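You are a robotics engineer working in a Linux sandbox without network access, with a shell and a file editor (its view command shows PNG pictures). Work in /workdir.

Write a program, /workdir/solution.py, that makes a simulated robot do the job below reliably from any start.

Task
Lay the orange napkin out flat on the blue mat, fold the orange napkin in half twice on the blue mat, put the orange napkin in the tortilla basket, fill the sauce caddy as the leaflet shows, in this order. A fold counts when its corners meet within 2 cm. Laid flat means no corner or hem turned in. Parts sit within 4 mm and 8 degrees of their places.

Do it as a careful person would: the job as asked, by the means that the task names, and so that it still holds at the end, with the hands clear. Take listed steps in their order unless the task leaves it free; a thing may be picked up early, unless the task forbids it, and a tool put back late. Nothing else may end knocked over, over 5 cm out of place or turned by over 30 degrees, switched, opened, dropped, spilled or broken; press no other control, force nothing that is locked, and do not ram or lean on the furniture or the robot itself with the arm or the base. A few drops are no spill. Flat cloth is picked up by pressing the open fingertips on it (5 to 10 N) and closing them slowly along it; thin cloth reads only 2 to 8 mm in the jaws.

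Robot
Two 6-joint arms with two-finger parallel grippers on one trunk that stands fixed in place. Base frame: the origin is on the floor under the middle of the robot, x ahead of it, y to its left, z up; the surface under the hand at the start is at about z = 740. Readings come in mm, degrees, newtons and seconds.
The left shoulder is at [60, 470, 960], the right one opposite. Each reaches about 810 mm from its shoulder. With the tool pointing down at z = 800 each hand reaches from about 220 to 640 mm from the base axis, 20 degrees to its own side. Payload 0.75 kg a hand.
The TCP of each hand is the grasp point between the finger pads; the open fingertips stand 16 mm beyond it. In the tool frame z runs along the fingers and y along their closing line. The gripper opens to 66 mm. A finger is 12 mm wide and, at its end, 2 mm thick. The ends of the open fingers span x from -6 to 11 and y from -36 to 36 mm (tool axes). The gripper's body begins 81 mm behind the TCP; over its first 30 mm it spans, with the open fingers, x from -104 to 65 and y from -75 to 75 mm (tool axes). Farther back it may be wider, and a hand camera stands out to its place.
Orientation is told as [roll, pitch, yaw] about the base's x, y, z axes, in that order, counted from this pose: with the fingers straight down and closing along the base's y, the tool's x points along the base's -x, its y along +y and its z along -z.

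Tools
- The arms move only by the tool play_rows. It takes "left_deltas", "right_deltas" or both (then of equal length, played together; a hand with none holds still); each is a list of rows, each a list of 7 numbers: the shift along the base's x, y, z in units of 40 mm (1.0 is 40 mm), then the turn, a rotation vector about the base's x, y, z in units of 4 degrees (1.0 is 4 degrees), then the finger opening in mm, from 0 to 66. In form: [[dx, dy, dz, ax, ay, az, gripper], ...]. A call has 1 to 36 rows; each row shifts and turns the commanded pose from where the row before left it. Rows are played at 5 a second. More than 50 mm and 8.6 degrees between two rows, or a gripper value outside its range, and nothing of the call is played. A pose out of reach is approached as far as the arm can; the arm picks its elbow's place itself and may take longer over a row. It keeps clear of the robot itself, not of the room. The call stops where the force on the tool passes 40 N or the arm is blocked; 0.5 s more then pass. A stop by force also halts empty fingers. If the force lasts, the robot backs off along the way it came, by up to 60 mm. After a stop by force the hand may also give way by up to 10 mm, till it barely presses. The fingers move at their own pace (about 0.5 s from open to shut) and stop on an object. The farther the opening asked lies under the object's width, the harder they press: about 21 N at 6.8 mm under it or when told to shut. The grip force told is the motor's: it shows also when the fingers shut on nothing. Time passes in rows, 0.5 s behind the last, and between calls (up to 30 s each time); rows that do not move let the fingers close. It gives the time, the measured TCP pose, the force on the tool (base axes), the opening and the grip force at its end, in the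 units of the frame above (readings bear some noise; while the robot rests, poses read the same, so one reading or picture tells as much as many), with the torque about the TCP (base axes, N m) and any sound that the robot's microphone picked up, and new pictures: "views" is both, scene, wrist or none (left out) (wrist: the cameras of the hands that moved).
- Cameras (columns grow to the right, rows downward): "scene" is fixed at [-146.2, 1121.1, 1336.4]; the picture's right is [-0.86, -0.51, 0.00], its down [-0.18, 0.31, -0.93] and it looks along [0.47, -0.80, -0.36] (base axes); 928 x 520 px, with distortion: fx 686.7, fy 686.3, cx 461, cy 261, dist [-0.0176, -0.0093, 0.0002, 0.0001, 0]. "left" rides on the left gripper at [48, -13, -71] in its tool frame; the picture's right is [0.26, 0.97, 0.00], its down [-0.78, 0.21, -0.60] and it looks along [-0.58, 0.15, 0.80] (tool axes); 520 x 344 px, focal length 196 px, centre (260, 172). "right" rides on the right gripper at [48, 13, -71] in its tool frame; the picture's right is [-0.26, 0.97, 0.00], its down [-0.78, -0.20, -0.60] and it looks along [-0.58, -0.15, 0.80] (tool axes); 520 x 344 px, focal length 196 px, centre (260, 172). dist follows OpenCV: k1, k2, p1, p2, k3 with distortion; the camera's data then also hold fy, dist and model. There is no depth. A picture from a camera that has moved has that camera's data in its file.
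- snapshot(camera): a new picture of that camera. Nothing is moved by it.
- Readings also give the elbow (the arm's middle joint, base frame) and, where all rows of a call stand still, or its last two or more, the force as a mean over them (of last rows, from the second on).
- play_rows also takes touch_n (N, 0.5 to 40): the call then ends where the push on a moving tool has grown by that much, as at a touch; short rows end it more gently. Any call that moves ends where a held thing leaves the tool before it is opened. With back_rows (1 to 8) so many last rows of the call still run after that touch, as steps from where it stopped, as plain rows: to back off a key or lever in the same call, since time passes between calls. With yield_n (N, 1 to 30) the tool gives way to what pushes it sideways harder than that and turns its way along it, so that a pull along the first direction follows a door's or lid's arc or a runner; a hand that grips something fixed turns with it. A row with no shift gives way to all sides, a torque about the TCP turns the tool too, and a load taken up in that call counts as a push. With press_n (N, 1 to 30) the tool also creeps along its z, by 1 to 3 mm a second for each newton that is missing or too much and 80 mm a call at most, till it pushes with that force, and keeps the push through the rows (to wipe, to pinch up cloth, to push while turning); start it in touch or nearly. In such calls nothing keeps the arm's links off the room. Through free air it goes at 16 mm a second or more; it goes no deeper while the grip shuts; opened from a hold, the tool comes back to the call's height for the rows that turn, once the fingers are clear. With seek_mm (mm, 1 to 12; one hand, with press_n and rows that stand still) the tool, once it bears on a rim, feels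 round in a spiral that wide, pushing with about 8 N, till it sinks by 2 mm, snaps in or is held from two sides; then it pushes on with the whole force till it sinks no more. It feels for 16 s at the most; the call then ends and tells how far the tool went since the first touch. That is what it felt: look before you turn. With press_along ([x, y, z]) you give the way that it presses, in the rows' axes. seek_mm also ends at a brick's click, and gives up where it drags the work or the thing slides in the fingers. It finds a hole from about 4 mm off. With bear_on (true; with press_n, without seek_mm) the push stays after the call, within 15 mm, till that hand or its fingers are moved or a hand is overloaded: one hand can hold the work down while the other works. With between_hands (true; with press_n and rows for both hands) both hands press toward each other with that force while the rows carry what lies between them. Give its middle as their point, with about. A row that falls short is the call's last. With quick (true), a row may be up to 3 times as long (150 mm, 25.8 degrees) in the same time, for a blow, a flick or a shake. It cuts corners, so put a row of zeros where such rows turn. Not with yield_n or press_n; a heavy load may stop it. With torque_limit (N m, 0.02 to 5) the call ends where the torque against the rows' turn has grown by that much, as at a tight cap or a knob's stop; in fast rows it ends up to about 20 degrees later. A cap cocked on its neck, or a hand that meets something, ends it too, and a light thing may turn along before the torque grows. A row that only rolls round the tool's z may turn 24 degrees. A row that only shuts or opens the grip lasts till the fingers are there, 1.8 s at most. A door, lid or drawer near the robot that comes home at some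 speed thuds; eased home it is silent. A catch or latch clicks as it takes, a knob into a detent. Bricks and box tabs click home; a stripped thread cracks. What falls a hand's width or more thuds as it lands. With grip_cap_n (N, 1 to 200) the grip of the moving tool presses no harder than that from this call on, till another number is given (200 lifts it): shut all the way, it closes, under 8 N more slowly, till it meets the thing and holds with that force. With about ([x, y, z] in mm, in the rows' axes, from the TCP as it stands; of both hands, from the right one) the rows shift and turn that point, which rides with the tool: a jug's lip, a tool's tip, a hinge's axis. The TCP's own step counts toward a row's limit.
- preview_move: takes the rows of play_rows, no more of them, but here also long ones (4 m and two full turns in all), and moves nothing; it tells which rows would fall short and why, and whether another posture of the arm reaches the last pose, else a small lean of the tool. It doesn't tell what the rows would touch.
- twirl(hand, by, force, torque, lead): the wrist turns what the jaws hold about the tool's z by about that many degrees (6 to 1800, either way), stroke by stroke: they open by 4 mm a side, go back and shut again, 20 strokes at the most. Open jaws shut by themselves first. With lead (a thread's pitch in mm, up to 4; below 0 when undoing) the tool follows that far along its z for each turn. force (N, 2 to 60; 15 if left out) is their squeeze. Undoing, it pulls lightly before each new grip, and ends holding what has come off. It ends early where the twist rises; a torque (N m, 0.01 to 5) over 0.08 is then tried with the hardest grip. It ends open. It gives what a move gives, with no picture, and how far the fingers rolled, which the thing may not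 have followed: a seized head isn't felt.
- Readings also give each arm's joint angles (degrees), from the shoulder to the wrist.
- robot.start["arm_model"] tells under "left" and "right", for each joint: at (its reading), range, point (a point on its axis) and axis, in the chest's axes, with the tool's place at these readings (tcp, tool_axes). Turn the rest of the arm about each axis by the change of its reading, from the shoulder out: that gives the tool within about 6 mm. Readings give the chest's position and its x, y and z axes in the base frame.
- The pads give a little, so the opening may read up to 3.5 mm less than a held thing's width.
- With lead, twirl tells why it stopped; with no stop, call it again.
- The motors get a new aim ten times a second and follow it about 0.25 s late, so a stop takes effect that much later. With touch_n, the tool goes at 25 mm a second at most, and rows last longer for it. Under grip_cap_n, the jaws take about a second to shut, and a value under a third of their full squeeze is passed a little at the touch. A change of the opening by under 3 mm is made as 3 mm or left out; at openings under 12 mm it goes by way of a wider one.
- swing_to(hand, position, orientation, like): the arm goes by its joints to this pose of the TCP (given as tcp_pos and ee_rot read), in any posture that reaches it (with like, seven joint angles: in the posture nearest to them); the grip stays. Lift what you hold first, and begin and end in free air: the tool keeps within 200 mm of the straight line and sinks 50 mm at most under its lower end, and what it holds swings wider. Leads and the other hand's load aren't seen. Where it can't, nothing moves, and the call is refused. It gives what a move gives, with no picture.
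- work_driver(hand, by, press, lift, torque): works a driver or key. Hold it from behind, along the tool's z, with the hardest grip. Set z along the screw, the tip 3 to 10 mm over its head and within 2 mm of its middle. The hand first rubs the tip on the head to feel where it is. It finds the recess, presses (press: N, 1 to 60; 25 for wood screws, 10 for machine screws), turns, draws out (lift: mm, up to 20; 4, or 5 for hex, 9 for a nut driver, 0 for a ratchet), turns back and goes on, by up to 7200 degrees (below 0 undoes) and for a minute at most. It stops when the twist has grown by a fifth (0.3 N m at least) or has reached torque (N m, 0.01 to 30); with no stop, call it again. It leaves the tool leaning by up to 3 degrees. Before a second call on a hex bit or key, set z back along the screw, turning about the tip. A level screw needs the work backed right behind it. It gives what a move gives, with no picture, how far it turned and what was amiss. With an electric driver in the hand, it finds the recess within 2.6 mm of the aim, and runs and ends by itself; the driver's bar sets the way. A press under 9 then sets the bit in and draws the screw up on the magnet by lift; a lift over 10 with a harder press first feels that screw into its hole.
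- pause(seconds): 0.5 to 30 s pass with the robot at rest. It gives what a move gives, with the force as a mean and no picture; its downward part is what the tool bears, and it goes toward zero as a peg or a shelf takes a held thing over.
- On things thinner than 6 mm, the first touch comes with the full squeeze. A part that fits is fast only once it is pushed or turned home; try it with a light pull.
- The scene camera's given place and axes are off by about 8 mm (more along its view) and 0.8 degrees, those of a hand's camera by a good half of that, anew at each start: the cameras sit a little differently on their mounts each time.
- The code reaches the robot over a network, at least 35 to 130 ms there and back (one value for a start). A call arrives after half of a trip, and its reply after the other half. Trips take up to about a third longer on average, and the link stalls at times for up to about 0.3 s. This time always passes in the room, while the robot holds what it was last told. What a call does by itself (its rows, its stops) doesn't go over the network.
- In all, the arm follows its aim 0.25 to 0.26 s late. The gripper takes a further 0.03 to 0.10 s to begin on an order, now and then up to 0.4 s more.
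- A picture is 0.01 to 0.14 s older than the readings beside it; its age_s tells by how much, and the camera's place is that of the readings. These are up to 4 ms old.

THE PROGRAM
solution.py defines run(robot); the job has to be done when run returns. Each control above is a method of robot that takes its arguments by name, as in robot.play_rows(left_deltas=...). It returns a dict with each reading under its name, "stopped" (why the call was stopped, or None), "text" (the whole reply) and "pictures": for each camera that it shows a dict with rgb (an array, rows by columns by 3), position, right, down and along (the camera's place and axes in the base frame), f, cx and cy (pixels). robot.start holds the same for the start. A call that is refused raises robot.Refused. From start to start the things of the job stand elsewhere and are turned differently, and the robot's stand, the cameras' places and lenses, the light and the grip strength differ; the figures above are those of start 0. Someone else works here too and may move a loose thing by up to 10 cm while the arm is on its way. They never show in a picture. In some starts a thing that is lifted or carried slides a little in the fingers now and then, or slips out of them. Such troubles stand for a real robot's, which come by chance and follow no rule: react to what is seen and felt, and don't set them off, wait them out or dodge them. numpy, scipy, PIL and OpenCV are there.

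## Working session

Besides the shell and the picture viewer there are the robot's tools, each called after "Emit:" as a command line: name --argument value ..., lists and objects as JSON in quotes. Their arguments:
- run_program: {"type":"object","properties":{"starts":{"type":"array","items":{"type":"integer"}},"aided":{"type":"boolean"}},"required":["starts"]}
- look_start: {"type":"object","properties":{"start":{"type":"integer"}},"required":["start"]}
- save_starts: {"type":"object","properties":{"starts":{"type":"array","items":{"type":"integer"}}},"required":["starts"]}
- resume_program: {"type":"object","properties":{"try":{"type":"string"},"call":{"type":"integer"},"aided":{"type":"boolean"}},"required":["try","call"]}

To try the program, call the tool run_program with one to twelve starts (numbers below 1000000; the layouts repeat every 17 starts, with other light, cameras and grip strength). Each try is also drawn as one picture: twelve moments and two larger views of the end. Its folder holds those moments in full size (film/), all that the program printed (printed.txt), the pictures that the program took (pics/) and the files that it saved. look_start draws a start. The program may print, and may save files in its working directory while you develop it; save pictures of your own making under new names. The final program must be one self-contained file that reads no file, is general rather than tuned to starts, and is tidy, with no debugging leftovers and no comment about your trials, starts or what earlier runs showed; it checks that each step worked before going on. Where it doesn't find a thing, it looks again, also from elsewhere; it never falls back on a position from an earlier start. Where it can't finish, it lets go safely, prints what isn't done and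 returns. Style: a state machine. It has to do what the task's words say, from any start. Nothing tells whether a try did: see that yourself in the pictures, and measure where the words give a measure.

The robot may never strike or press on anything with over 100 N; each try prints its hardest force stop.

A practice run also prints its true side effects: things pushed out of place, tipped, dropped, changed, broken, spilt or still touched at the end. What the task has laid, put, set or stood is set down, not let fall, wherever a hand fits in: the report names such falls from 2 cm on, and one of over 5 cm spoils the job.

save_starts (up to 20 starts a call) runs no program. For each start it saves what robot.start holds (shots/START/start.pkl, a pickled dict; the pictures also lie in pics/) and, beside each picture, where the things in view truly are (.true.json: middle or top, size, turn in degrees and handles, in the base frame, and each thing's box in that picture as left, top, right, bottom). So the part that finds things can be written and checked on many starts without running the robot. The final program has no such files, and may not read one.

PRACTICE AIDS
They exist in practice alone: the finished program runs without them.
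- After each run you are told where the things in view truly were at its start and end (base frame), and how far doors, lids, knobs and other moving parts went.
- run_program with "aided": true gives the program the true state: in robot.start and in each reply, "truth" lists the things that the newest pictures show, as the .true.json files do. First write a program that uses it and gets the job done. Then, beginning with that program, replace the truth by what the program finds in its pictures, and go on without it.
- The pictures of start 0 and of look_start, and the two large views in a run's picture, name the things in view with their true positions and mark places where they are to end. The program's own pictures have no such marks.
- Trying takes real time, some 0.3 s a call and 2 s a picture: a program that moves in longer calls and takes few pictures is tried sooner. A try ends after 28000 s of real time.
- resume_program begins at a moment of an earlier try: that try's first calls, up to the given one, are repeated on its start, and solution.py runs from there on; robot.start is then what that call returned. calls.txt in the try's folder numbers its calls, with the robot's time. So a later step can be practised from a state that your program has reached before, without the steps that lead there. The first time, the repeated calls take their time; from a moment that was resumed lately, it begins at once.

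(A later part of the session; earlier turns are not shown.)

```bash
cd /workdir; cat src/g_napkin.py
```

```text
# ---------------------------------------------------------------- spreading the napkin

class Spreader:
    """Lays the napkin out by lifting it at two tips, again and again, until these are two corners."""

    def __init__(self, hands):
        self.hands, self.rig, self.room = hands, hands.rig, hands.room
        x, y = self.room.mat[:2]
        self.home = np.array([max(x - 30, 415), min(y + 36, -18)])    # the middle of the spread napkin
        self.shuns = []     # points where taking hold led nowhere
        self.let_go = []    # points where the fingers last left the napkin
        self.shares = []    # how much of it showed before each lift by two tips, since the last by one
        self.stalls = 0     # how many of these lifts in a row gained nothing
        self.ironed = np.inf    # how blunt the corners were before they were swept, since the last lift

    def improve(self, sheet):
        """Sweep out the corners, or lift the napkin and lay it down once more; false if it is out of reach."""
        if self.iron_corners(sheet):
            return True
        self.ironed, share = np.inf, sheet.area / SIZE ** 2
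        self.stalls = self.stalls + 1 if share < min(0.6, max(self.shares, default=0) + 0.05) else 0
        self.shuns += self.let_go * bool(self.stalls)
        self.shares.append(share)
        stuck = self.stalls >= 3 or len(self.shares) >= 18 or len(self.shuns) >= 7 or is_folded(sheet, 1)
        if self.lies_on_mat(sheet) and not stuck and self.spread(sheet):
            return True
        self.shares = []
        return self.draw_out(sheet)

    def lies_on_mat(self, sheet):
        return mat_distance(sheet.middle, self.room.mat) < 20

    def slack(self):
        """A small flaw that keeps coming back is let be."""
        return min(sum(share > 0.9 for share in self.shares) / 2, 5)

    def curled(self, sheet):
        """For each corner, whether it is curled up or turned in."""
        return sheet.blunt() > 7 + 1.5 * self.slack()

    def is_flat(self, sheet):
        """Whether it lies flat on the mat, within reach of the hands."""
        return (sheet.is_square(self.slack()) and not self.curled(sheet).any()
                and abs(bearing(sheet.axes[0])) < 18 and np.abs(sheet.middle - self.home).max() < 45
                and mat_distance(sheet.corners, self.room.mat).max() < 5)

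    def iron_corners(self, sheet):
        """Each hand sweeps outward over the bluntest corner on its side; false if that would not help."""
        if not (sheet.is_square(self.slack() + 3) and sheet.blunt().max() < 24
                and sheet.blunt().sum() < self.ironed - 3.5):
            return False
        self.ironed, grabs = sheet.blunt().sum(), {}
        for side, numbers in zip(HANDS, ([0, 3], [1, 2])):
            number = numbers[sheet.blunt()[numbers].argmax()]
            if self.curled(sheet)[number]:
                inward = unit(sheet.middle - sheet.corners[number])
                grabs[side] = Grab(sheet.corners[number] + 3 * inward, inward, 0, bearing(inward) + 90, 70)
        stances, ends = grabs and self.hands.plan(grabs), {side: grab.point for side, grab in grabs.items()}
        for grab in grabs.values():
            grab.point = grab.point + 45 * grab.inward
        if not self.hands.poise(grabs, stances):
            return False
        self.hands.touch({side: grab.point for side, grab in grabs.items()})
        self.hands.iron(ends)
        return True

    def merit(self, sheet, tip):
        """How well worth taking a tip is. What trailed farthest behind the hands is mostly a corner."""
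        behind = norm(sheet.outline - np.mean(self.let_go or [sheet.middle], 0))
        trailed = bool(self.let_go) and behind[tip] > max(behind.max() - 15, 280 - 40 * len(self.let_go))
        shunned = sum(norm(sheet.outline[tip] - other) < 45 for other in self.shuns[-4:])
        return max(sheet.cornerness(tip), 0.9 * (trailed and sheet.area < 0.6 * SIZE ** 2)) - 0.6 * shunned

    def take(self, grabs, stances):
        """Pinch the napkin; lets go again unless every hand holds cloth."""
        self.let_go = []
        if self.hands.hover(grabs, stances) and self.hands.pinch(grabs, stances):
            self.shuns.clear()
            return True
        note('untaken')  # dev
        self.shuns += [grab.point for side, grab in grabs.items() if not self.hands.grips(side)]
        self.hands.release(45)
        return False

    def draw_out(self, sheet, depth=26.0):
        """Lift the napkin by one tip and draw it out across the mat; false if no tip is in reach."""
        order = sorted(sheet.tips, key=lambda tip: -norm(sheet.outline[tip] - sheet.middle)
                       - 100 * self.merit(sheet, tip))
        spots = [sheet.inside(tip, depth) for tip in order] + [(sheet.middle, along(0))]
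        for point, inward in spots:
            for side in HANDS[::1 if point[1] > self.room.mat[1] - 20 else -1]:
                grabs = {side: Grab(point, inward, 46, strict=45)}
                stances = self.hands.plan(grabs)
                if stances:
                    note('one', side=side, xy=point)  # dev
                    if self.take(grabs, stances):
                        self.hands.carry([({side: at(self.rig.tip(side), 900)}, 45)])
                        self.trail(side)
                    return True
        return False

    def trail(self, side):
        """Let the napkin hang from one hand, then trail it onto the mat."""
        hands, sign = self.hands, self.rig.arms[side].sign
        hands.headings[side] = -45 * sign
        first, last = self.room.mat[:2] + [-170, -90 * sign], self.room.mat[:2] + [125, 140 * sign]
        if hands.carry([({side: at(self.room.mat[:2] + [0, 150 * sign], 1170)}, 45)]):
            hands.carry([({side: at(first + share * (last - first), z)}, 42)
                         for share, z in ((0, 1170), (0.15, 1090), (0.6, 900), (1, MAT_Z + 14))])
            self.let_go = [last]
        hands.release()

    def pairs(self, sheet):
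        """Pairs of tips, those first that are most like two corners with a hem between them."""
        ranked = []
        for pair in itertools.combinations(sheet.tips, 2):
            span = sheet.outline[pair[0]] - sheet.outline[pair[1]]
            length, hem = norm(span), sheet.hem_between(*pair)
            if length > 150:
                score = hem + 0.4 * min(length, SIZE) - 1.5 * max(length - SIZE - 10, 0)
                score += 30 * abs(span[1]) / length - 80 * (length < 250 and sheet.area > 0.58 * SIZE ** 2)
                score += sum(100 * self.merit(sheet, tip) for tip in pair)
                ranked.append((-score, pair, hem))
        return [entry[1:] for entry in sorted(ranked)[:8]]

    def grabs_for(self, sheet, pair, hem, by_edge):
        """Ways to take two tips, one in each hand: (grabs, turn that squares them, penalty)."""
        for tips in (pair, pair[::-1]):
            left, right = sheet.outline[list(tips)]
            leftward = unit(left - right)
            swing = wrap(90 - bearing(leftward))
            if abs(swing) > 112:
                continue
            if not by_edge:
                yield {side: Grab(*sheet.inside(tip, 25), 46) for side, tip in zip(HANDS, tips)}, swing, 4.0
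            if (hem > 0.6 * norm(left - right) and (hem > 240 or min(sheet.bend[list(tips)]) > 45)
                    and not is_folded(sheet, 2)):
                inward = across(leftward) * np.sign(across(leftward) @ (sheet.middle - left))
                edges = [sheet.outline[norm(sheet.outline - point + 8 * inward).argmin()]
                         for point in (left - 12 * leftward, right + 12 * leftward)]
                # A finger that came down beside the mat would catch on its edge.
                if mat_distance(edges - 12 * inward, self.room.mat).max() < -6:
                    yield {side: EdgeGrab(edge, inward, 13) for side, edge in zip(HANDS, edges)}, swing, 0.0

    def spread(self, sheet):
        """Take two tips, let the napkin hang taut between them and lay it out; false if none will do."""
        # Only a grip on the very edge leaves no lasting tuck, so it comes first once the corners lie free.
        for by_edge, (pair, hem) in itertools.product((sheet.area > 0.6 * SIZE ** 2, False), self.pairs(sheet)):
            options = []
            for grabs, swing, penalty in self.grabs_for(sheet, pair, hem, by_edge):
                stances = self.hands.plan(grabs)
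                if stances:
                    cost = sum(stance[0] for stance in stances.values()) + (swing / 70) ** 2 + penalty
                    options.append((cost, grabs, stances, swing))
            if options:
                _, grabs, stances, swing = min(options, key=lambda option: option[0])
                note('two', a=grabs['left'].point, b=grabs['right'].point, hem=hem, psi=swing, edge=isinstance(grabs['left'], EdgeGrab), way=1)  # dev
                if self.take(grabs, stances):
                    self.lay_out(swing, 135 if isinstance(grabs["left"], EdgeGrab) else 131)
                return True
        return False

    def lay_out(self, swing, widest):
        """Hang the napkin squarely in front of the table and trail it onto the mat.

        The table's edge wipes its foot, so that no corner turns under.
        """
        rig, hands = self.rig, self.hands
        tips = hands.tips()
        half = min(norm(tips["left"] - tips["right"]) / 2, widest) - 8

        def both(x, z):
            return {side: at(self.home + [x, arm.sign * half], z) for side, arm in rig.arms.items()}

        held = hands.carry([({side: at(tip, 860) for side, tip in tips.items()}, 45)])
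        for side in HANDS:
            hands.headings[side] += swing
        if held and hands.carry([(both(-85, 1110), 45)]):
            half = self.draw_taut(widest) - 2
            note('taut', span=2 * half + 4)  # dev
            if self.shares[-1] < 0.45:
                hands.shake()
            end = SIZE / 2 - 10
            if hands.holding() and hands.carry(
                    [(both(end - back, z), pace) for back, z, pace in (
                        (392, 1110, 45), (385, 1003, 30), (255, 990, 26), (190, 930, 36), (40, 790, 40),
                        (0, MAT_Z + 18, 20))]):
                self.let_go = [tip[:2] + [15, 0] for tip in hands.tips().values()]
                hands.slip_off(along(0), dip=11)
                return
        self.after_slip()

    def draw_taut(self, widest):
        """The hands part until they feel the pull; gives half their distance."""
        rig = self.rig
        rig.move({side: pose(rig.tip(side) + [0, 3 * arm.sign, 0], pace=4) for side, arm in rig.arms.items()})
        rest = widest - norm(rig.tip("left") - rig.tip("right")) / 2
        if rest > 2:
            steps = int(np.ceil(rest / 5))
            rig.play({side: [[0, arm.sign * rest / steps / 40, 0, 0, 0, 0, 0]] * steps
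                      for side, arm in rig.arms.items()}, touch_n=4)
        return norm(rig.tip("left") - rig.tip("right")) / 2

    def after_slip(self):
        """Bring down what is still held."""
        hands = self.hands
        note('slip', why=self.rig.stopped)  # dev
        hands.forget_empty()
        if len(hands.headings) == 1 and hands.tips().popitem()[1][2] > MAT_Z + 110:
            self.trail(*hands.headings)
        elif hands.headings:
            hands.carry([({side: at(tip, MAT_Z + 16) for side, tip in hands.tips().items()}, 30)])
            hands.release()


# ---------------------------------------------------------------- folding the napkin and putting it away

HALF = 147.0    # from the hems to the crease of a true fold
STRIP = 15.0    # so much of the lower hem is laid bare for the fingers to push it up
ASKEW = 57.0    # the bearing along which the second fold is laid down: there both arms reach farthest


class Folder:
    """Folds the napkin by lifting its midline and trailing it down again; draws it into the basket."""

    def __init__(self, hands, flat):
        self.hands, self.rig, self.margins = hands, hands.rig, flat.margins()
        x = max(hands.room.mat[0] - 25, 460)
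        self.spines = np.array([[x, -34], [x, 8]])    # where the middles of the two creases are laid
        self.misses = 0                               # how often the second fold has failed

    def middle_stripe(self, first, second):
        """How far the middle stripe lies from the midline between two hems, towards the second."""
        return (self.margins[first] - self.margins[second]) / 2

    def hang_and_lay(self, stances, spine, onward, stretch):
        """Lift the held midline until the halves hang, and trail them onward so that it ends at `spine`.

        The hems touch down sliding, so that no corner turns under.
        """
        tips, line = self.hands.tips(), across(onward)
        half = (norm(tips["left"] - tips["right"]) + stretch) / 2
        swing = turn([0, 0, wrap(bearing(line) - bearing(tips["left"] - tips["right"]))])
        path = (218, 168, 22), (218, 149, 12), (140, 120, 16), (68, 62, 22), (12, 18, 14)
        ways = {side: [pose(at(tip, MAT_Z + 168), pace=22)] + [
            pose(at(spine - back * onward + self.rig.arms[side].sign * half * line, MAT_Z + height),
                 swing @ stances[side][2], pace=pace) for back, height, pace in path]
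            for side, tip in tips.items()}
        return self.lay_down(ways, onward)

    def lay_down(self, ways, onward):
        """Carry the held edge to the ends of these ways and let go; false if it got lost."""
        if self.rig.move(ways) and self.hands.holding():
            self.hands.slip_off(onward)
            return True
        note('lost', why=self.rig.stopped)  # dev
        self.hands.set_down()
        return False

    def fold_once(self, flat):
        """The near half ends on top of the far half."""
        (away, rightward), corners = flat.axes, flat.corners
        stripe = self.middle_stripe("near", "far") * away
        grabs = {side: LineGrab(corners[ends].mean(0), sign * rightward, 11, 43, stripe)
                 for side, ends, sign in (("left", [0, 3], 1), ("right", [1, 2], -1))}
        stances = self.hands.plan(grabs)
        if not (stances and self.hover(grabs, stances) and self.hands.pinch(grabs, stances)):
            self.hands.unpinch(grabs)
            return False
        return self.hang_and_lay(stances, self.spines[0], along(0), 3)

    def fold_twice(self, halved):
        """The right half ends on top of the left.

        A pinch takes the top layer alone. So the bare lower hem is first pushed up into a ridge,
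        the top layer is drawn back over it, and the left hand takes the two by their faces.
        """
        hands, (away, rightward) = self.hands, halved.axes
        middle, heading = halved.edge_near(halved.corners[:2].mean(0), away), bearing(away)
        stripe = self.middle_stripe("left", "right") * rightward
        hem = LineGrab(middle, away, 10, 37, stripe)
        crease = LineGrab(halved.edge_near(middle + HALF * away, -away), -away, 8, 38, stripe)
        tilt = min(range(0, 20, 2), key=lambda tilt: max(
            self.rig.arms["right"].overreach(tool(heading, tilt), at(crease.point, MAT_Z)), 0))
        stances = {"left": (0, heading, tool(heading, 27 + tilt)), "right": (0, heading, tool(heading, tilt))}
        if not (self.slide_top(halved, STRIP) and self.hover({"left": hem}, stances)):
            return False
        foot = hands.gather("left", hem, stances["left"], hem.opening - 15)
        grabs = {"left": Grab(foot[:2], away, 24), "right": crease}
        if not (self.slide_top(halved, 1) and self.hover(grabs, stances)
                and hands.take_ridge("left", foot, stances["left"])
                and hands.pinch({"right": crease}, stances) and self.both_layers_rise(hem)):
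            hands.unpinch(grabs)
            return False
        return self.hang_and_lay(stances, self.spines[1], along(ASKEW), -3)

    def hover(self, grabs, stances):
        """Bring the open fingers over their points and aim them anew from there; true if they got there."""
        if not self.hands.hover(grabs, stances):
            return False
        for side, grab in grabs.items():
            if isinstance(grab, LineGrab):
                grab.aim(self.hands.close_up(side, MAT_Z + 3))
        return True

    def both_layers_rise(self, grab):
        """Lift a little more and see whether the mat has come bare where the hem lay."""
        self.rig.move({side: pose(at(tip, MAT_Z + 34), pace=10) for side, tip in self.hands.tips().items()}, rest=1)
        view = self.rig.view("left")
        pixels = view.project([at(grab.point + (depth - grab.inset) * grab.inward + aside * across(grab.inward), MAT_Z + 1)
                               for depth in (3, 5, 7, 9) for aside in (-4, 0, 4)])
        bare = np.mean(sample(view.rgb[..., 2], pixels) > sample(view.rgb[..., 0], pixels))
        note('mid2', bare=100 * bare, w=self.rig.arms['left'].width, inset=float(grab.inset), strip=0)  # dev
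        return bare >= 0.5 and self.hands.holding()

    def slide_top(self, halved, strip):
        """Draw the top layer square, with so wide a strip of the lower hem left bare; true once it lies so."""
        hands, (away, rightward), corners = self.hands, halved.axes, halved.corners
        hems = {side: halved.edge_near(corners[:2].mean(0) + aside * rightward, away)
                for side, aside in zip(HANDS, (-92, 92))}
        grabs = {side: Grab(hem + 48 * away, away, 0, strict=20) for side, hem in hems.items()}
        goals = hands.poise(grabs, hands.plan(grabs))
        for attempt in range(5 if goals else 0):
            views = {side: hands.close_up(side, MAT_Z + 2.5) for side in HANDS}
            strips = np.array([views[side].bare_strip(hems[side], away, self.margins["near"]) for side in HANDS])
            flanks = np.array([max(views[side].bare_strip(corner + 45 * away, way * rightward, self.margins[side]), 0)
                               for side, corner, way in zip(HANDS, corners, (1, -1))])
            note('strips', mm=np.r_[strips, flanks], _hems=hems, _away=away, P=REC.state())  # dev
            if flanks.sum() > 15 + 10 * (abs(strips[0] - strips[1]) > 10):
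                return False    # a side is turned in
            shifts, aside = strip - strips, flanks[1] - flanks[0]
            if np.abs(shifts).max() < 3.6 + attempt / 3 and abs(aside) < 5 + attempt:
                return True
            # The top layer is pulled, never pushed, so that it does not ruffle.
            hands.touch({side: hems[side] + (96 if shift > 0 else 42) * away for side, shift in zip(HANDS, shifts)})
            hands.nudge(goals, {side: shift * away + (0.8 * aside - arm.sign) * rightward
                                for (side, arm), shift in zip(self.rig.arms.items(), shifts)})
        return False

    def is_neat(self, folded, top, slack):
        """Whether four quarters lie squarely on one another, by their outline and the stripes on `top`."""
        if not (is_folded(folded, 1) and np.abs(folded.sides() - HALF - 2).max() < 7 + slack):
            return False
        (away, rightward), corner = folded.axes, folded.corners[1]
        strips = [top.bare_strip(corner - 45 * rightward, away, self.margins["near"]),
                  top.bare_strip(corner + 45 * away, -rightward, self.margins["right"])]
        note('neat', strips=np.array(strips))  # dev
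        return norm(np.array(strips)) < 13.5 + slack

    def put_away(self, folded, basket):
        """Take the napkin by its spine and trail it over the rim into the basket."""
        hands, inward = self.hands, folded.axes[1]
        spine = folded.edge_near(folded.corners[[0, 3]].mean(0), inward)
        grabs = {"left": StackGrab(spine, inward, 18.5, self.rig.arms["left"])}
        stances = hands.plan(grabs)
        if not (stances and hands.hover(grabs, stances) and hands.pinch(grabs, stances)):
            hands.release()
            return False
        self.rig.picture('left'); note('taken', _c=REC.corners() if REC.truth else None)  # dev
        start, ahead = self.rig.tip("left")[:2], along(90 + basket[2])
        end = basket[:2] + 40 * ahead
        guides = np.array([start, start - 110 * inward, end - 170 * ahead, end])
        tail, way = start + 90 * inward, []
        for u in np.linspace(0, 1, 15)[1:]:
            point = np.dot([(1 - u) ** 3, 3 * u * (1 - u) ** 2, 3 * u * u * (1 - u), u ** 3], guides)
            pull = unit(point - tail)
            tail = point - 90 * pull
            height = np.interp(norm(end - point), [0, 25, 115, 200, 300], [20, 32, 65, 65, 24])
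            heading = stances["left"][1] + wrap(bearing(pull) - bearing(-inward))
            way.append(pose(at(point, MAT_Z + height), tool(heading), pace=22))
        return self.lay_down({"left": way}, ahead)


def is_folded(sheet, quarters):
    """Whether the outline is about that of so many quarters of the napkin, side by side."""
    sides = np.tile([quarters * HALF, HALF], 2)
    return 0.85 < sheet.area / (quarters * HALF ** 2) < 1.3 and np.abs(sheet.sides() - sides - 3).max() < 24


def lies_in(sheet, basket):
    return np.abs((sheet.outline - basket[:2]) @ turn2(basket[2])).max() < BASKET_HALF - 4
```

```bash
cd /workdir; cat src/f_cloth.py
```

```text
# ---------------------------------------------------------------- handling cloth

CREEP = 1.5    # a hand slides about so far outward as it starts to press
PRESS = 7.0    # of the fingertips on the cloth, in newtons
DOWN = [0, 0, -1]


class Grab:
    """Where and how a hand pinches cloth; `inward` leads from there into the cloth."""

    def __init__(self, point, inward, opening, heading=None, strict=35.0):
        self.point, self.inward, self.opening, self.strict = np.asarray(point), inward, opening, strict
        self.heading = bearing(inward) if heading is None else heading
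        self.roll, self.tilt = np.zeros(3), 0

    def vary(self, cloth):
        """Change the grab after it has missed; `cloth` is a close view of the place."""
        self.point, self.opening = self.point + 3 * self.inward, min(self.opening + 6, OPEN)

    def closing(self):
        """Rows that come to bear and then close the fingers, in an unbroken motion."""
        shares = np.r_[[1] * 6, np.linspace(1, 0, 7), 0, 0]
        return stirred(np.c_[np.zeros((len(shares), 6)), self.opening * shares])


class EdgeGrab(Grab):
    """One finger, rolled lower, bears beside the cloth and pushes its edge up against the other.

    The hand stands `depth` inside the edge.
    """

    def __init__(self, edge, inward, depth, roll=2.5, tilt=20):
        super().__init__(edge + depth * inward, inward, 2 * depth + 20, bearing(inward) + 90, 8.0)
        self.depth, self.tilt, self.roll = depth, tilt, roll * at(-across(inward), 0)

    def vary(self, cloth):
        p0 = self.point  # dev
        self.point = cloth.edge_near(self.point - self.depth * self.inward, self.inward, 5) + self.depth * self.inward
        note('revary', deep=(self.point - p0) @ self.inward)  # dev


class StackGrab(EdgeGrab):
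    """For several layers: the inner finger stays where it starts, so that it does not drag the top one."""

    def __init__(self, edge, inward, depth, arm):
        super().__init__(edge, inward, depth, roll=5, tilt=0)
        self.opening += 2
        # The friction of the outer finger holds the soft arm back, mostly round its shoulder.
        round_shoulder = across(along(arm.outward(edge)))
        self.lead = 16 * np.sign(round_shoulder @ inward) * round_shoulder - 3 * along(arm.outward(edge))

    def closing(self):
        rows = np.vstack([super().closing()[:2], super().closing()])
        rows[6:8, :2] += self.lead / 2 / 40
        rows[8:14, :2] += self.inward * self.opening / 12 / 40
        return rows


class LineGrab(Grab):
    """The fingers close on a line that runs inward from the edge; `stripe` leads from it to a pale stripe."""

    def __init__(self, edge, inward, inset, opening, stripe):
        super().__init__(edge + inset * inward, inward, opening, strict=6.0)
        self.inset, self.stripe = inset, stripe

    def aim(self, cloth):
        """Put the point right by a close view of the cloth."""
        inward, beside = self.inward, across(self.inward)
        p0 = self.point  # dev
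        self.point = self.point + beside * cloth.stripe_near(self.point + self.stripe, beside, np.outer([4, 36], inward))
        self.point = cloth.edge_near(self.point - self.inset * inward, inward) + self.inset * inward
        note('aim', s='%.0f' % bearing(inward), off=(self.point - p0) @ beside, deep=(self.point - p0) @ inward, z=cloth.z, _p=self.point, _in=inward, _inset=self.inset, _stripe=self.stripe)  # dev

    def vary(self, cloth):
        self.inset += 2
        self.aim(cloth)


def stirred(rows):
    """These rows with a tremor too small to matter, so that each takes its time and no more."""
    rows = np.array(rows, float)
    rows[:, 0] += 0.004 * (-1) ** np.arange(len(rows))
    return rows


class Hands:
    """Pinching, carrying and laying down cloth with one hand or both."""

    def __init__(self, rig, room):
        self.rig, self.room = rig, room
        self.headings = {}    # of the hands that hold cloth

    def tips(self):
        return {side: self.rig.tip(side) for side in self.headings}

    def survey(self):
        """Both hands rise over the mat; gives their views."""
        x, y = self.room.mat[:2]
        return self.tidied(self.rig.look({
            side: [self.raised(side), pose([x - 85, y + 30 + 150 * arm.sign, 1035], tool(-100 * arm.sign, 5), OPEN)]
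            for side, arm in self.rig.arms.items()}))

    def tidied(self, views):
        """These views without the other things that have warm colours."""
        self.room.blank_out(views, ["caddy", *CRUETS])
        return views

    def look_at(self, spot, back=150.0):
        """The view of the nearer hand from so far short of a spot on the table."""
        side = "left" if spot[1] > self.room.mat[1] else "right"
        arm, ways = self.rig.arms[side], {s: self.parked(s) for s in HANDS}
        heading, back = arm.outward(spot), min(back, norm(spot - arm.shoulder[:2]) - 270)
        tilt = bearing([330, back + 48]) - 18
        ways[side][1] = pose(at(spot - back * along(heading), 985), tool(heading, tilt), OPEN)
        self.rig.travel(ways, rest=2)
        return self.tidied([self.rig.view(side)])[0]

    def close_up(self, side, z=None):
        """What a hand sees of cloth at that height, or else at that of its own fingertips."""
        axes, tip = self.rig.arms[side].pose()
        return CloseUp(self.rig.view(side), z or tip[2] - 5.2 * abs(axes[2, 0]))

    def raised(self, side, z=890.0):
        """A waypoint straight over the hand."""
        tip = self.rig.tip(side)
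        return pose() if tip[2] > z - 15 else pose(at(tip, z))

    def parked(self, side):
        """The way of an idle hand to where it hinders nothing."""
        sign = self.rig.arms[side].sign
        return [self.raised(side), pose([340, 330 * sign, 1010], tool(-65 * sign, 5), OPEN)]

    def withdraw(self):
        self.rig.travel({side: self.parked(side) for side in HANDS})

    def approach(self, goals, grips):
        """Bring hands over their (tip, axes) goals, an idle one out of the way; true if they got there."""
        ways = {side: self.parked(side) for side in HANDS}
        for side, (tip, axes) in goals.items():
            ways[side] = [self.raised(side), pose(at(tip, 885), axes, grips[side]),
                          pose(tip + 45 * UP, axes), pose(tip + 18 * UP, pace=20)]
            # Hands that end one behind the other take their places and turn before they close in.
            if len(goals) == 2 and goals["left"][0][1] - goals["right"][0][1] < 90:
                ways[side].insert(1, pose(at(tip + [0, 85 * self.rig.arms[side].sign, 0], 885), axes, grips[side]))
        return self.rig.travel(ways) and all(norm(self.rig.tip(side) - tip - 18 * UP) < 25
                                             for side, (tip, _) in goals.items())

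    def plan(self, grabs):
        """Stances for {hand: Grab}, or None if there are none."""
        return self.room.together({side: self.room.stances(side, grab) for side, grab in grabs.items()})

    def landing(self, side, grab):
        """Where to aim the fingertips so that they come to bear on the grab's point."""
        return at(grab.point - CREEP * along(self.rig.arms[side].outward(grab.point)), MAT_Z)

    def hover(self, grabs, stances):
        """Bring the open fingers just over their points; true if they got there."""
        return self.approach({side: (self.landing(side, grab), stances[side][2]) for side, grab in grabs.items()},
                             {side: grab.opening for side, grab in grabs.items()})

    def land(self, grabs, stances):
        """Lower the open fingers to the cloth; for a line, try until they are seen to bear on it."""
        rig, aims = self.rig, {side: self.landing(side, grab) for side, grab in grabs.items()}
        for tries_left in (3, 2, 1, 0):
            rig.move({side: pose(aim + 5 * UP, stances[side][2], grabs[side].opening, 7) for side, aim in aims.items()})
            if not all(isinstance(grab, LineGrab) for grab in grabs.values()):
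                return
            rig.settle({side: (aim + 5 * UP, stances[side][2]) for side, aim in aims.items()}, within=1.8)
            if not tries_left:
                return
            rig.play({side: stirred([[0] * 6 + [grabs[side].opening]] * 5) for side in aims},
                     press_n=PRESS - 2, press_along=DOWN)
            for side in list(aims):
                grab = grabs[side]
                grab.aim(self.close_up(side))
                miss = grab.point - rig.tip(side)[:2]
                note('landed', s=side[0], miss=np.array([miss @ across(grab.inward), miss @ grab.inward]))  # dev
                aims[side] = self.landing(side, grab)
                # A hand may rise beside the right one only if that rises too.
                if (abs(miss @ across(grab.inward)) < 2.6 and abs(miss @ grab.inward) < max(0.3 * grab.inset, 1.8)
                        and (side == "left" or "left" not in aims)):
                    del aims[side]
            if not aims:
                return
            rig.move({side: [pose(rig.tip(side) + 9 * UP, pace=9), pose(aim + 16 * UP, pace=9)]
                      for side, aim in aims.items()})

    def pinch(self, grabs, stances):
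        """From just above, pinch the cloth and lift it a little; a hand that gets none tries again."""
        rig, empty = self.rig, dict(grabs)
        for attempt in range(3):
            if attempt:
                rig.move({side: [pose(self.landing(side, grab) + 20 * UP, stances[side][2], grab.opening), pose()]
                          for side, grab in empty.items()})
                for side, grab in empty.items():
                    grab.vary(self.close_up(side, MAT_Z + 2))
            self.land(empty, stances)
            self.squeeze(empty)
            w0 = {s: rig.arms[s].width for s in empty}; t0 = {s: rig.arms[s].pose() for s in empty}  # dev
            if isinstance([*empty.values()][0], (LineGrab, EdgeGrab)): [rig.picture(s) for s in empty]; note('tuck', _points={s: (g.point, g.inward) for s, g in empty.items()})  # dev
            rig.move({side: [pose(rig.tip(side) + 14 * UP, pace=7), pose()] for side in empty})
            pinched(rig, grabs, empty, attempt, w0, t0)  # dev
            empty = {side: grab for side, grab in empty.items() if not self.grips(side)}
            if not empty:
                break
        self.headings.update({side: stances[side][1] for side in grabs})
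        return not empty

    def squeeze(self, grabs):
        """Press the open fingertips on the cloth and close them slowly, until they bite."""
        rig = self.rig
        rig.play({side: grab.closing() for side, grab in grabs.items()}, press_n=PRESS, press_along=DOWN)
        OPT['first'] = {s: (rig.arms[s].width, rig.reply[s + "_finger_force"], bool(rig.stopped)) for s in grabs}  # dev
        for force in (PRESS - 1, 3):
            if all(rig.arms[side].width < 9 and rig.reply[side + "_finger_force"] > 14 for side in grabs):
                break
            rig.play(dict.fromkeys(grabs, stirred(np.zeros((3, 7)))), press_n=force, press_along=DOWN)

    def gather(self, side, grab, stance, rest):
        """Push the cloth up into a ridge, `rest` wide at its foot, and leave it standing; gives its place."""
        rig = self.rig
        self.land({side: grab}, {side: stance})
        openings = np.r_[[grab.opening] * 3, np.linspace(grab.opening, rest, 5), rest, rest]
        rig.play({side: stirred([[0] * 6 + [opening] for opening in openings])}, press_n=PRESS, press_along=DOWN)
        foot = rig.tip(side)
        rig.move({side: pose(foot + 25 * UP, pace=9)})
        rig.picture(side); note('ridge', w=rig.arms[side].width, off=foot[:2] - grab.point)  # dev
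        return foot

    def take_ridge(self, side, foot, stance):
        """From just above, take a standing ridge by its faces; true if the hand holds it."""
        rig, tip = self.rig, foot + 1.5 * UP
        rig.move({side: pose(tip, stance[2], pace=6)})
        rig.settle({side: (tip, stance[2])}, within=1.5)
        rig.move({side: [pose(grip=opening) for opening in (19, 14, 8, 0, 0, 0, 0)]})
        rig.picture(side); note('took', w=rig.arms[side].width, off=rig.tip(side) - tip)  # dev
        self.headings[side] = stance[1]
        return self.grips(side)

    def unpinch(self, grabs):
        """Undo a pinch: press the fingers down again and open them along the cloth."""
        rig, grabs = self.rig, {side: grabs[side] for side in self.headings}
        if not grabs:
            return
        rig.move({side: pose(at(grab.point, MAT_Z + 6), pace=8) for side, grab in grabs.items()})
        rig.play({side: stirred([[0] * 6 + [opening] for opening in (0, 0, 0, 0, 12, 18, 24, 30, 30)])
                  for side in grabs}, press_n=3, press_along=DOWN)
        rig.move({side: pose(rig.tip(side) + 45 * UP, pace=12) for side in grabs})
        self.headings = {}

    def grips(self, side):
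        return 0.4 < self.rig.arms[side].width < 15

    def holding(self):
        return all(map(self.grips, self.headings))

    def forget_empty(self):
        """Hands that have lost the cloth move out of the way."""
        for side in list(self.headings):
            if not self.grips(side):
                del self.headings[side]
                self.rig.move({side: self.parked(side)})

    def carry(self, path, **options):
        """Take the held cloth through ({hand: point}, pace) waypoints; true if it is still held."""
        ways = {side: [] for side in self.headings}
        for tips, pace in path:
            axes = self.room.carrying(tips, self.headings)
            for side in ways:
                ways[side].append(pose(tips[side], axes[side], pace=pace))
        return self.rig.move(ways, **options) and self.holding()

    def shake(self):
        """Jerk the held cloth up and down, so that its folds fall open."""
        rows = [[0, 0, step, 0, 0, 0, 0] for step in (0.75, -1.5, 1.5, -1.5, 0.75, 0, 0)]
        self.rig.play(dict.fromkeys(self.headings, rows), quick=True)

    def release(self, opening=50.0):
        """Open where the hands are, then draw them up."""
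        if self.headings:
            self.rig.move({side: [pose(grip=opening), pose(), pose(), pose(), pose(tip + 45 * UP, pace=15)]
                           for side, tip in self.tips().items()})
        self.headings = {}

    def slip_off(self, onward, dip=0.0):
        """Loosen the fingers and draw them on, so much lower, so that the held edge falls that way."""
        step = at(onward, 0)
        self.rig.move({side: [pose(grip=14), pose(tip - dip * UP, pace=7), pose(tip + 14 * step - dip * UP, pace=7),
                              pose(tip + 26 * step - dip * UP, grip=20, pace=7),
                              pose(tip + 28 * step + 50 * UP, grip=40, pace=16)]
                       for side, tip in self.tips().items()})
        self.headings = {}

    def set_down(self):
        """Lower what is held and let go of it."""
        if self.headings:
            self.rig.move({side: pose(at(tip, MAT_Z + 16), pace=20) for side, tip in self.tips().items()})
            self.release()

    def poise(self, grabs, stances):
        """Bring shut fingers just over these points; gives each hand's (tip, axes) there, or None."""
        goals = {side: (at(grabs[side].point, MAT_Z + 4), stance[2]) for side, stance in (stances or {}).items()}
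        if goals and self.approach(goals, dict.fromkeys(grabs, 0)):
            self.rig.move(dict.fromkeys(grabs, pose()))
            return goals
        return None

    def touch(self, spots):
        """From their poise, the fingers come to bear lightly on these spots."""
        self.rig.move({side: [pose(at(spot, MAT_Z + 22), pace=20), pose(at(spot, MAT_Z + 10), pace=7)]
                       for side, spot in spots.items()})
        self.rig.play(dict.fromkeys(spots, stirred(np.zeros((5, 7)))), press_n=2.5, press_along=DOWN)

    def nudge(self, goals, shifts):
        """The fingers that touch the top layer draw it along, and come back to their poise."""
        rig = self.rig
        ends = {side: rig.tip(side)[:2] + shift for side, shift in shifts.items()}
        for _ in range(4):
            rests = {side: end - rig.tip(side)[:2] for side, end in ends.items()}
            if max(map(norm, rests.values())) < 1.5:
                break
            rig.play({side: [[*rest / 160, 0, 0, 0, 0, 0]] * 4 for side, rest in rests.items()},
                     press_n=2.5, press_along=DOWN)
        rig.move({side: [pose(rig.tip(side) + 22 * UP, pace=11), pose(tip + 20 * UP, axes, pace=16)]
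                  for side, (tip, axes) in goals.items()}, rest=1)
        note('nudged', **{s[0]: np.round(shifts[s]).tolist() for s in shifts})  # dev

    def iron(self, ends):
        """The fingers that touch the cloth come just clear of it, sweep to these places and press there."""
        rig = self.rig
        heights = {side: rig.tip(side)[2] + 2 for side in ends}
        rig.move({side: pose(at(rig.tip(side), heights[side]), pace=4) for side in ends})
        rig.move({side: pose(at(end, heights[side]), pace=8) for side, end in ends.items()})
        note('skim', **{s[0]: rig.tip(s) - at(ends[s], heights[s]) for s in ends})  # dev
        rig.play(dict.fromkeys(ends, stirred(np.zeros((5, 7)))), press_n=4, press_along=DOWN)
```

```bash
cd /workdir; cat src/e_sheet.py; cat src/z_dev.py
```

```text
# ---------------------------------------------------------------- the napkin as it lies

SIZE = 300.0              # of the napkin
CELL = 2.0                # size of a cell of the top view
PITCH = 40.0              # of the pale stripes
MARGINS = (23.5, 34.0)    # from a hem to the middle of the first pale stripe
TABLE_HUE = np.array([0.82, 1.0, 0.77])


class Sheet:
    """The napkin seen from above: its outline, and which parts of that are true hems."""

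    def __init__(self, views, mat, centre, half=300.0, z=MAT_Z + 1.5):
        steps = np.arange(-half, half + 1, CELL)
        self.origin = np.asarray(centre[:2]) - half
        grid = np.stack(np.meshgrid(steps + centre[0], steps + centre[1], [z]), -1)[:, :, 0]
        warmth, pale, glow, straw, weight = [], [], [], [], []
        for view in views:
            pixels = view.project(grid)
            red, green, blue = (sample(part, pixels) + 3 for part in unclipped(view))
            sharpness = norm(view.project(grid + [1, 0, 0]) - pixels) * norm(
                view.project(grid + [0, 1, 0]) - pixels)
            weight.append(view.sees(pixels) * (red + green + blue > 110) * sharpness ** 2)
            warmth.append(np.minimum((red - blue) / (red + blue) + 0.12,
                                     (red - green) / (red + green) + 0.035))
            pale.append(np.minimum(green / red, 1))
            glow.append(red)
            straw.append((green - blue > 0.54 * (red - blue)) & (green > 1.15 * blue) & (red > green)
                         & (sample(view.rgb[..., 0], pixels) < 248) & (weight[-1] > 0))
        weight = np.array(weight)
        self.known = weight.sum(0) > 0
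        self.pale, glow = (weight * [pale, glow]).sum(1) / (weight.sum(0) + 1e-12)
        warmth = np.where(weight > 0, warmth, 1).min(0)
        on_mat = mat_distance(grid[..., :2], mat) < -15
        straw = cv2.medianBlur(np.uint8(np.any(straw, 0) & ~on_mat), 3)
        basket = cv2.dilate(cv2.erode(straw, np.ones((7, 7))), np.ones((19, 19))) & straw
        self.mask = self.largest_piece(self.known & (warmth > 0) & (basket == 0), glow, on_mat)
        self.area = self.mask.sum() * CELL ** 2
        if self.area > 0:
            self.middle = self.place(np.argwhere(self.mask)[:, ::-1].mean(0))
            self.trace()

    def place(self, cells):
        return self.origin + CELL * np.asarray(cells)

    def read(self, image, points):
        return sample(image.astype(np.float32), (points - self.origin) / CELL)

    def largest_piece(self, cloth, glow, on_mat):
        """The piece with the most orange in it, with its holes filled."""
        orange = cloth & (self.pale > 0.3) & (self.pale < 0.68)
        # Off the mat, pale stripes are told by lying near the orange and being about as bright.
        cloth &= orange | on_mat | maximum_filter(orange, 15) & (glow > 0.58 * maximum_filter(glow * orange, 15))
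        cloth = cv2.morphologyEx(cloth.astype(np.uint8), cv2.MORPH_OPEN, np.ones((3, 3)))
        count, labels = cv2.connectedComponents(cloth)
        orange = np.bincount(labels[orange | on_mat], minlength=count)
        orange[0] = 0
        mask = np.zeros_like(cloth)
        if orange.max() * CELL ** 2 > 2500:
            piece = (labels == orange.argmax()).astype(np.uint8)
            cv2.drawContours(mask, cv2.findContours(piece, cv2.RETR_EXTERNAL, 1)[0], -1, 1, -1)
        return mask

    def trace(self):
        """The outline at even steps, anticlockwise; its bends, hems and tips."""
        fine = cv2.resize(cv2.GaussianBlur(self.mask * 255, (0, 0), 0.8), None, fx=2, fy=2)
        contour = max(cv2.findContours((fine > 127).astype(np.uint8), cv2.RETR_EXTERNAL, 1)[0], key=len)
        points = self.place((contour[::-1, 0] - 0.5) / 2)
        points = gaussian_filter1d(points, 1.5, axis=0, mode="wrap")
        way = np.r_[0, np.cumsum(norm(np.diff(points, axis=0)))]
        even = np.arange(0, way[-1], CELL)
        self.outline = np.column_stack([np.interp(even, way, part) for part in points.T])
        ahead = np.roll(self.outline, -12, 0) - self.outline
        behind = self.outline - np.roll(self.outline, 12, 0)
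        self.bend = wrap(bearing(ahead.T) - bearing(behind.T))
        self.hem = self.find_hems()
        peaks = (self.bend == maximum_filter1d(self.bend, 21, mode="wrap")) & (self.bend > 28)
        self.tips = np.flatnonzero(peaks)

    def find_hems(self):
        """A hem has a stripe running beside it at the right distance; a crease mostly has not."""
        tangent = np.roll(self.outline, -7, 0) - np.roll(self.outline, 7, 0)
        tangent /= norm(tangent)[:, None] + 1e-9
        inward = across(tangent.T).T
        depths = np.arange(7, 52, 2.0)
        points = (self.outline[:, None, None] + depths[:, None, None] * inward[:, None, None]
                  + np.linspace(-14, 14, 8)[:, None] * tangent[:, None, None])
        profile = np.percentile(self.read(self.pale, points), 30, axis=2)
        inside = self.read(self.mask, points).mean((1, 2)) > 0.8
        dark, light = np.percentile(self.pale[self.mask > 0], [20, 92])
        stripe = np.max([profile[:, np.abs(off) <= 2].max(1) - np.maximum(
            profile[:, (off <= -10) & (off > -26)].mean(1), profile[:, off >= 10].mean(1))
            for off in depths - np.array(MARGINS)[:, None]], 0)
        hem = inside & (stripe > 0.45 * (light - dark))
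        return median_filter(hem.astype(np.uint8), 11, mode="wrap") > 0

    def hem_between(self, first, second):
        """The length of true hem on a nearly straight stretch of outline between two tips."""
        count, length = len(self.outline), 0.0
        for a, b in ((first, second), (second, first)):
            stretch = np.arange(a, a + (b - a) % count) % count
            if len(stretch) * CELL < 1.15 * norm(self.outline[a] - self.outline[b]):
                length = max(length, self.hem[stretch].sum() * CELL)
        return length

    def cornerness(self, tip):
        """How much a tip of the outline looks like one of the napkin's own corners."""
        low, high = sorted(self.hem[(tip + way * np.arange(8, 26)) % len(self.hem)].mean()
                           for way in (-1, 1))
        square = abs(self.bend[tip] - 88) < 30
        return (0.6 * low + 0.4 * high) * square + 0.3 * min(self.bend[tip] / 90, 1.2)

    def inside(self, tip, depth):
        """The point that lies so far inside a tip of the outline, and the way in."""
        point = self.outline[tip]
        cells = self.place(np.argwhere(self.mask)[:, ::-1])
        inward = unit(cells[norm(cells - point) < 45].mean(0) - point)
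        return point + depth * inward, inward

    def corners(self):
        """Where the straight sides meet: near left, near right, far right, far left."""
        axes = turn2(wrap(cv2.minAreaRect(np.float32(self.outline))[2], 90))
        corners = []
        for signs in np.array([[-1, 1], [-1, -1], [1, -1], [1, 1]]):
            points = self.outline @ axes * signs
            corner = points[points.sum(1).argmax()].copy()
            for axis in (0, 1, 0, 1):
                back = corner[1 - axis] - points[:, 1 - axis]
                side = points[(back > 14) & (back < 60) & (points[:, axis] > corner[axis] - 45), axis]
                corner[axis] = np.median(side) if len(side) else corner[axis]
            corners.append(axes @ (corner * signs))
        return np.array(corners)

    def axes(self):
        """The ways along its sides: away from the robot, and to the right."""
        away = unit([-1, -1, 1, 1] @ self.corners + across([-1, 1, 1, -1] @ self.corners))
        return np.array([away, -across(away)])

    def sides(self):
        """Lengths of the near, right, far and left side."""
        return norm(np.roll(self.corners, -1, 0) - self.corners)

    def blunt(self):
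        """How far the outline stays away from each corner."""
        return norm(self.outline - self.corners[:, None]).min(1)

    def along_sides(self):
        """For each side, the numbers of eighteen points of the outline that are spread along it."""
        ends = np.linspace(self.corners, np.roll(self.corners, -1, 0), 22, axis=1)[:, 2:-2]
        return norm(self.outline - ends[..., None, :]).argmin(-1)

    def hemmed(self):
        """For each half of each side, the share that is true hem."""
        return self.hem[self.along_sides()].reshape(8, -1).mean(1)

    def edge_near(self, point, inward):
        """Where the line that runs inward through this point meets the cloth."""
        depths, asides = np.arange(-19.75, 20, 0.5), np.linspace(-6, 6, 5)
        cloth = self.read(self.mask, point + depths[:, None, None] * inward + asides[:, None] * across(inward))
        return point + (20 - 40 * cloth.mean()) * inward

    def margins(self):
        """Of a spread napkin: how far the first stripes lie from the near, far, left and right hem."""
        (away, rightward), edges = self.axes, self.outline[self.along_sides()]
        inward = np.array([away, -rightward, -away, rightward])[:, None]
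        narrow, wide = (self.read(self.pale, edges + margin * inward).mean(1) for margin in MARGINS)
        near, right, far, left = narrow - wide
        return dict(zip(("near", "far", "left", "right"),
                        MARGINS[::1 if near > far else -1] + MARGINS[::1 if left > right else -1]))

    def is_square(self, slack):
        """Whether it is a full square with true hems, give or take so many mm."""
        return (self.area > 0.91 * SIZE ** 2 and np.abs(self.sides() - SIZE + 6).max() < 11 + slack
                and np.sort(self.hemmed())[int(slack >= 3)] > 0.5)


class CloseUp:
    """Cloth at a given height, as one hand sees it from near by."""

    STEPS = np.arange(-PITCH / 2, PITCH / 2, 0.5)
    GREENISH = 1.05    # with more green than this to its red, a pixel shows the table or the mat

    def __init__(self, view, z):
        self.view, self.z = view, z

    def scan(self, point, way, run):
        """Warmth, paleness and visibility on short lines along `way`, side by side over the stretch `run`."""
        points = point + self.STEPS[:, None, None] * way + np.linspace(*run, 16)
        pixels = self.view.project(np.insert(points, 2, self.z, axis=-1))
        red, green, blue = (sample(self.view.rgb[..., c].astype(np.float32), pixels) + 3 for c in range(3))
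        return (red - blue) / (red + blue), green / red, self.view.sees(pixels)

    def edge_near(self, point, inward, half=8.0):
        """Where the line that runs inward through this point meets the cloth; the point if that is not seen."""
        warmth, pale, seen = self.scan(point, inward, np.outer([-half, half], across(inward)))
        if not seen.any() or np.ptp(warmth[seen]) < 0.35:
            return point
        cloth = seen & (warmth > np.percentile(warmth[seen], 3) + 0.2) & (pale < self.GREENISH)
        cloth = cloth.sum(1) > 0.5 * seen.sum(1)
        return point + self.STEPS[np.convolve(cloth, np.ones(6))[5:].argmax()] * inward if cloth.any() else point

    def stripe_near(self, point, way, run):
        """How far along `way` the nearest pale stripe lies, judged over the stretch `run`."""
        warmth, pale, seen = self.scan(point, way, run)
        seen &= (warmth > -0.08) & (pale < self.GREENISH)
        if seen.sum() < 200:
            return 0.0
        dark, light = np.percentile(pale[seen], [30, 90])
        paleness = (np.clip(pale - dark, 0, light - dark) * seen).sum(1) / (seen.sum(1) + 1)
        return self.STEPS[gaussian_filter1d(paleness, 6, mode="wrap").argmax()]

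    def bare_strip(self, point, inward, margin, half=22.0):
        """How much of the lower layers the top one leaves bare near a point of the edge, by its first stripe."""
        edge = self.edge_near(point, inward, half)
        return 14 + self.stripe_near(edge + (margin + 14) * inward, inward, np.outer([-half, half], across(inward)))


def table_colour(view):
    """The colour of the green table in this picture, or a usual one."""
    table = is_table(smooth(view.rgb)) & (view.free > 0) & (view.rgb.max(2) < 250)
    return np.median(view.rgb[table], 0) if table.sum() > 2000 else 160 * TABLE_HUE


def balanced(view):
    """The picture with the camera's colour cast taken out, judged by the table."""
    colour = table_colour(view)
    return np.float32(view.rgb * TABLE_HUE * colour[1] / colour)


def unclipped(view):
    """Red, green and blue of the balanced picture, with the red put back into overexposed orange."""
    red, green, blue = np.moveaxis(balanced(view), -1, 0)
    clipped = (view.rgb[..., 0] > 240) & (view.rgb[..., 2] < 140)
    return np.maximum(red, clipped * np.minimum(green / 0.58, 1.36 * table_colour(view)[1])), green, blue


# ======== development harness ========
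import pickle, os, time, sys, re, traceback, io, zlib, glob
class Rec:
    def __init__(s, robot):
        globals()['REC']=s; s._r=robot; s.start=robot.start; s.Refused=robot.Refused; s.truth={}; s.n=0; s.f=open('log.pkl','wb'); s.txt=open('dev.txt','w',buffering=1); s.t=0
        s.num=int(re.search(r'start(\d+)',os.getcwd()).group(1)); s.keep('start',{},robot.start)
    def keep(s,name,k,r):
        for t in r.get('truth',[]) or []: s.truth[t['name']+('T' if 'top' in t else '')]=t
        q=dict(r); q['pictures']={c:dict(p,rgb=cv2.imencode('.jpg',p['rgb'][...,::-1],[cv2.IMWRITE_JPEG_QUALITY,98,cv2.IMWRITE_JPEG_SAMPLING_FACTOR,cv2.IMWRITE_JPEG_SAMPLING_FACTOR_444])[1].tobytes()) for c,p in (r.get('pictures') or {}).items()}
        s.put(name,k,q)
    def put(s,name,k,q): pickle.dump((s.n,name,k,q),s.f); s.f.flush()
    def say(s,*a): print(*a,file=s.txt)
    def mark(s,name,/,**k): s.put('mark',dict(k,name=name),{}); s.say('==',name,' '.join('%s=%s'%(a,str(np.round(b,1).tolist() if isinstance(b,(np.ndarray,float)) else b).replace(' ','')) for a,b in k.items() if not a.startswith('_')),s.state() if name in('look','inbasket','heap','over') else '')
    def state(s):
        n=s.truth.get('orange napkin')
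        if not n: return ''
        c=np.array(n['own_corners']); D=norm(c[:,None,:2]-c[None,:,:2])
        return 'C%s P%s D%.0f o%s'%(str(c.astype(int).tolist()).replace(' ',''),str(np.sort(D[np.triu_indices(4,1)]).round().astype(int).tolist()).replace(' ',''),norm(c[:,None]-c).max(),n['lies_open'])
    def corners(s): return np.array(s.truth['orange napkin']['own_corners'])
    def __getattr__(s,name):
        def f(**k):
            t=time.time(); r=getattr(s._r,name)(**k); s.n+=1; s.keep(name,k,r); s.t=r.get('t') or s.t
            n=[x for x in r.get('truth',[]) or [] if 'napkin' in x['name']]
            s.say(s.n,name[:5],'w%.0f'%(time.time()-t),'t',r.get('t'),{a:b for a,b in k.items() if 'deltas' not in a and a!='views'} or '',r.get('stopped') or '',*re.findall(r'(\w+) hand out of reach.*?\((.*?;.*?)\)',r.get('text','')),
                  *['%s %s %s F%s w%s'%(h[0],np.round(r[h+'_tcp_pos']).astype(int),np.round(r[h+'_ee_rot']).astype(int),np.round(r[h+'_force']).astype(int),r[h+'_gripper_width']) for h in HANDS if h+'_deltas' in k and h+'_tcp_pos' in r],
                  'C %s %s'%(str(np.array(n[0]['own_corners'],int).tolist()).replace(' ',''),n[0]['lies_open']) if n else '', r.get('sound') or '')
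            return r
        return f
def note(name,**k): REC.mark(name,**k)
class _P(pickle.Pickler):
    def persistent_id(s,o):
        if o is globals().get('REC'): return 'robot'
        if isinstance(o,type) and o.__name__ in ('Job','Rig','Arm','Room','Hands','Spreader','Folder','Filler','Sheet','View','Grab','EdgeGrab','LineGrab'): return 'cls:'+o.__name__
class _U(pickle.Unpickler):
    def persistent_load(s,p): return globals().get('REC') if p=='robot' else globals()[p[4:]]
def thaw(b): return _U(io.BytesIO(zlib.decompress(b))).load()
def redirect(job,name): return name
def enter(job,state):
    globals()['JOB']=job
    name=redirect(job,state.__name__); job.st=name
    keep=job.rig.reply; job.rig.reply={k:v for k,v in keep.items() if k!='pictures'}
    nap=job.napkin; job.views=[]
    if name not in('fold_once','fold_twice','put_away'): job.napkin=None
    b=io.BytesIO(); _P(b).dump(job); job.napkin=nap
    note('state',to=name,n=REC.n,t=REC.t,_job=zlib.compress(b.getvalue(),1))
    return getattr(job,name)
_move=Rig.move
def _watched(rig,ways,*a,**k):
    job=globals().get('JOB')
    if not job or not job.hands: return _move(rig,ways,*a,**k)
    room=job.hands.room; W=in_step(ways); P={s:x.pose() for s,x in rig.arms.items()}; gr=999; ga=rig.closest(ways)
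    but=job.filler.waiting[0] if job.st=='fill' and job.filler.waiting else None
    for n in range(max(map(len,W.values()))):
        Q=dict(P)
        for s,w in W.items(): Q[s]=(P[s][0] if w[n][1] is None else w[n][1],P[s][1] if w[n][0] is None else np.array(w[n][0],float)); Q[s]=(rig.arms[s].leaned(Q[s][1],Q[s][0]),Q[s][1])
        for u in np.linspace(0,1,7)[1:]:
            for s in W: gr=min(gr,room.gap(rig.arms[s].balls(turn(turn_of(Q[s][0]@P[s][0].T)*u)@P[s][0],P[s][1]+(Q[s][1]-P[s][1])*u,40),but))
        P=Q
    if ga<15 or gr<3: REC.say('   !! gap arms %.0f room %.0f'%(ga,gr))
    r=_move(rig,ways,*a,**k)
    e={s[0]:np.round(rig.tip(s)-P[s][1],1).tolist() for s in W if norm(rig.tip(s)-P[s][1])>5}
    if e: REC.say('   miss',e)
    return r
Rig.move=_watched
def resume(robot,src,call):
    "the job of an earlier try as it was at that call"
    L=[]; f=open(glob.glob(f'/workdir/runs/{src}')[0]+'/log.pkl','rb')
    while True:
        try: L.append(pickle.load(f))
        except Exception: break
    k=[k for n,name,k,r in L if name=='mark' and k['name']=='state' and n==call][-1]
    st=dict(L[0][3]); st.update({a:v for a,v in robot.start.items() if a!='arm_model'}); robot.start=st
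    robot=Rec(robot); job=thaw(k['_job'])
    robot.mark('cal',mat=job.hands.room.mat,_arms={h:a.errors for h,a in job.rig.arms.items()})
    robot.run=int(re.search(r'/(\d+)_start',os.getcwd()).group(1))
    return job,getattr(job,k['to'])
def dev_drop(f):
    if f.held.name not in OPT.get('drop',[]): return False
    OPT['drop'].remove(f.held.name); rig=f.rig; p=f.held.foot(); d=OPT.get('dropdir',0)
    f.bring([(p+14*UP,10),(at(p,885),30)],f.held.heading)
    c=plane((330,-560),(480,-280),0)[::10,::10,:2].reshape(-1,2); P=f.room.posts_but(f.held.name); q=c[(norm(c[:,None]-P[:,:2])-P[:,2]).min(1).argmax()]
    ax=turn(50*at(along(d),0))@tool(f.arm.outward(q),0)
    rig.move({'right':[pose(at(q,930),tool(f.arm.outward(q),0),pace=30),pose(at(q,880),ax,pace=20),pose(),pose(grip=66),pose()]})
    f.let_go(58); note('dropped'); return True
OPT=dict(); RNG=np.random.default_rng(0)
def pinched(rig,grabs,empty,attempt,w0,t0):
    for s in empty:
        g=grabs[s]; R=t0[s][0]; y=R[:,1]*np.sign(R[:2,1]@g.inward)
        REC.mark('pinch',s=s[0],k='SE'[1-isinstance(g,StackGrab)] if isinstance(g,EdgeGrab) else 'N',n=attempt,op=round(g.opening),roll=round(norm(g.roll)),F=PRESS,w=(OPT['first'][s][0],w0[s],rig.arms[s].width),rl=float(np.degrees(np.arcsin(y[2]))),
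                 par=[float(x) for x in (getattr(g,'depth',0),norm(g.roll),0,0,np.degrees(np.arcsin(-R[2,0])).round())],_st=JOB.st,_first=OPT['first'][s],_pose=t0[s],_point=g.point,_inward=g.inward,_ok=rig.arms[s].width>0.4)
```

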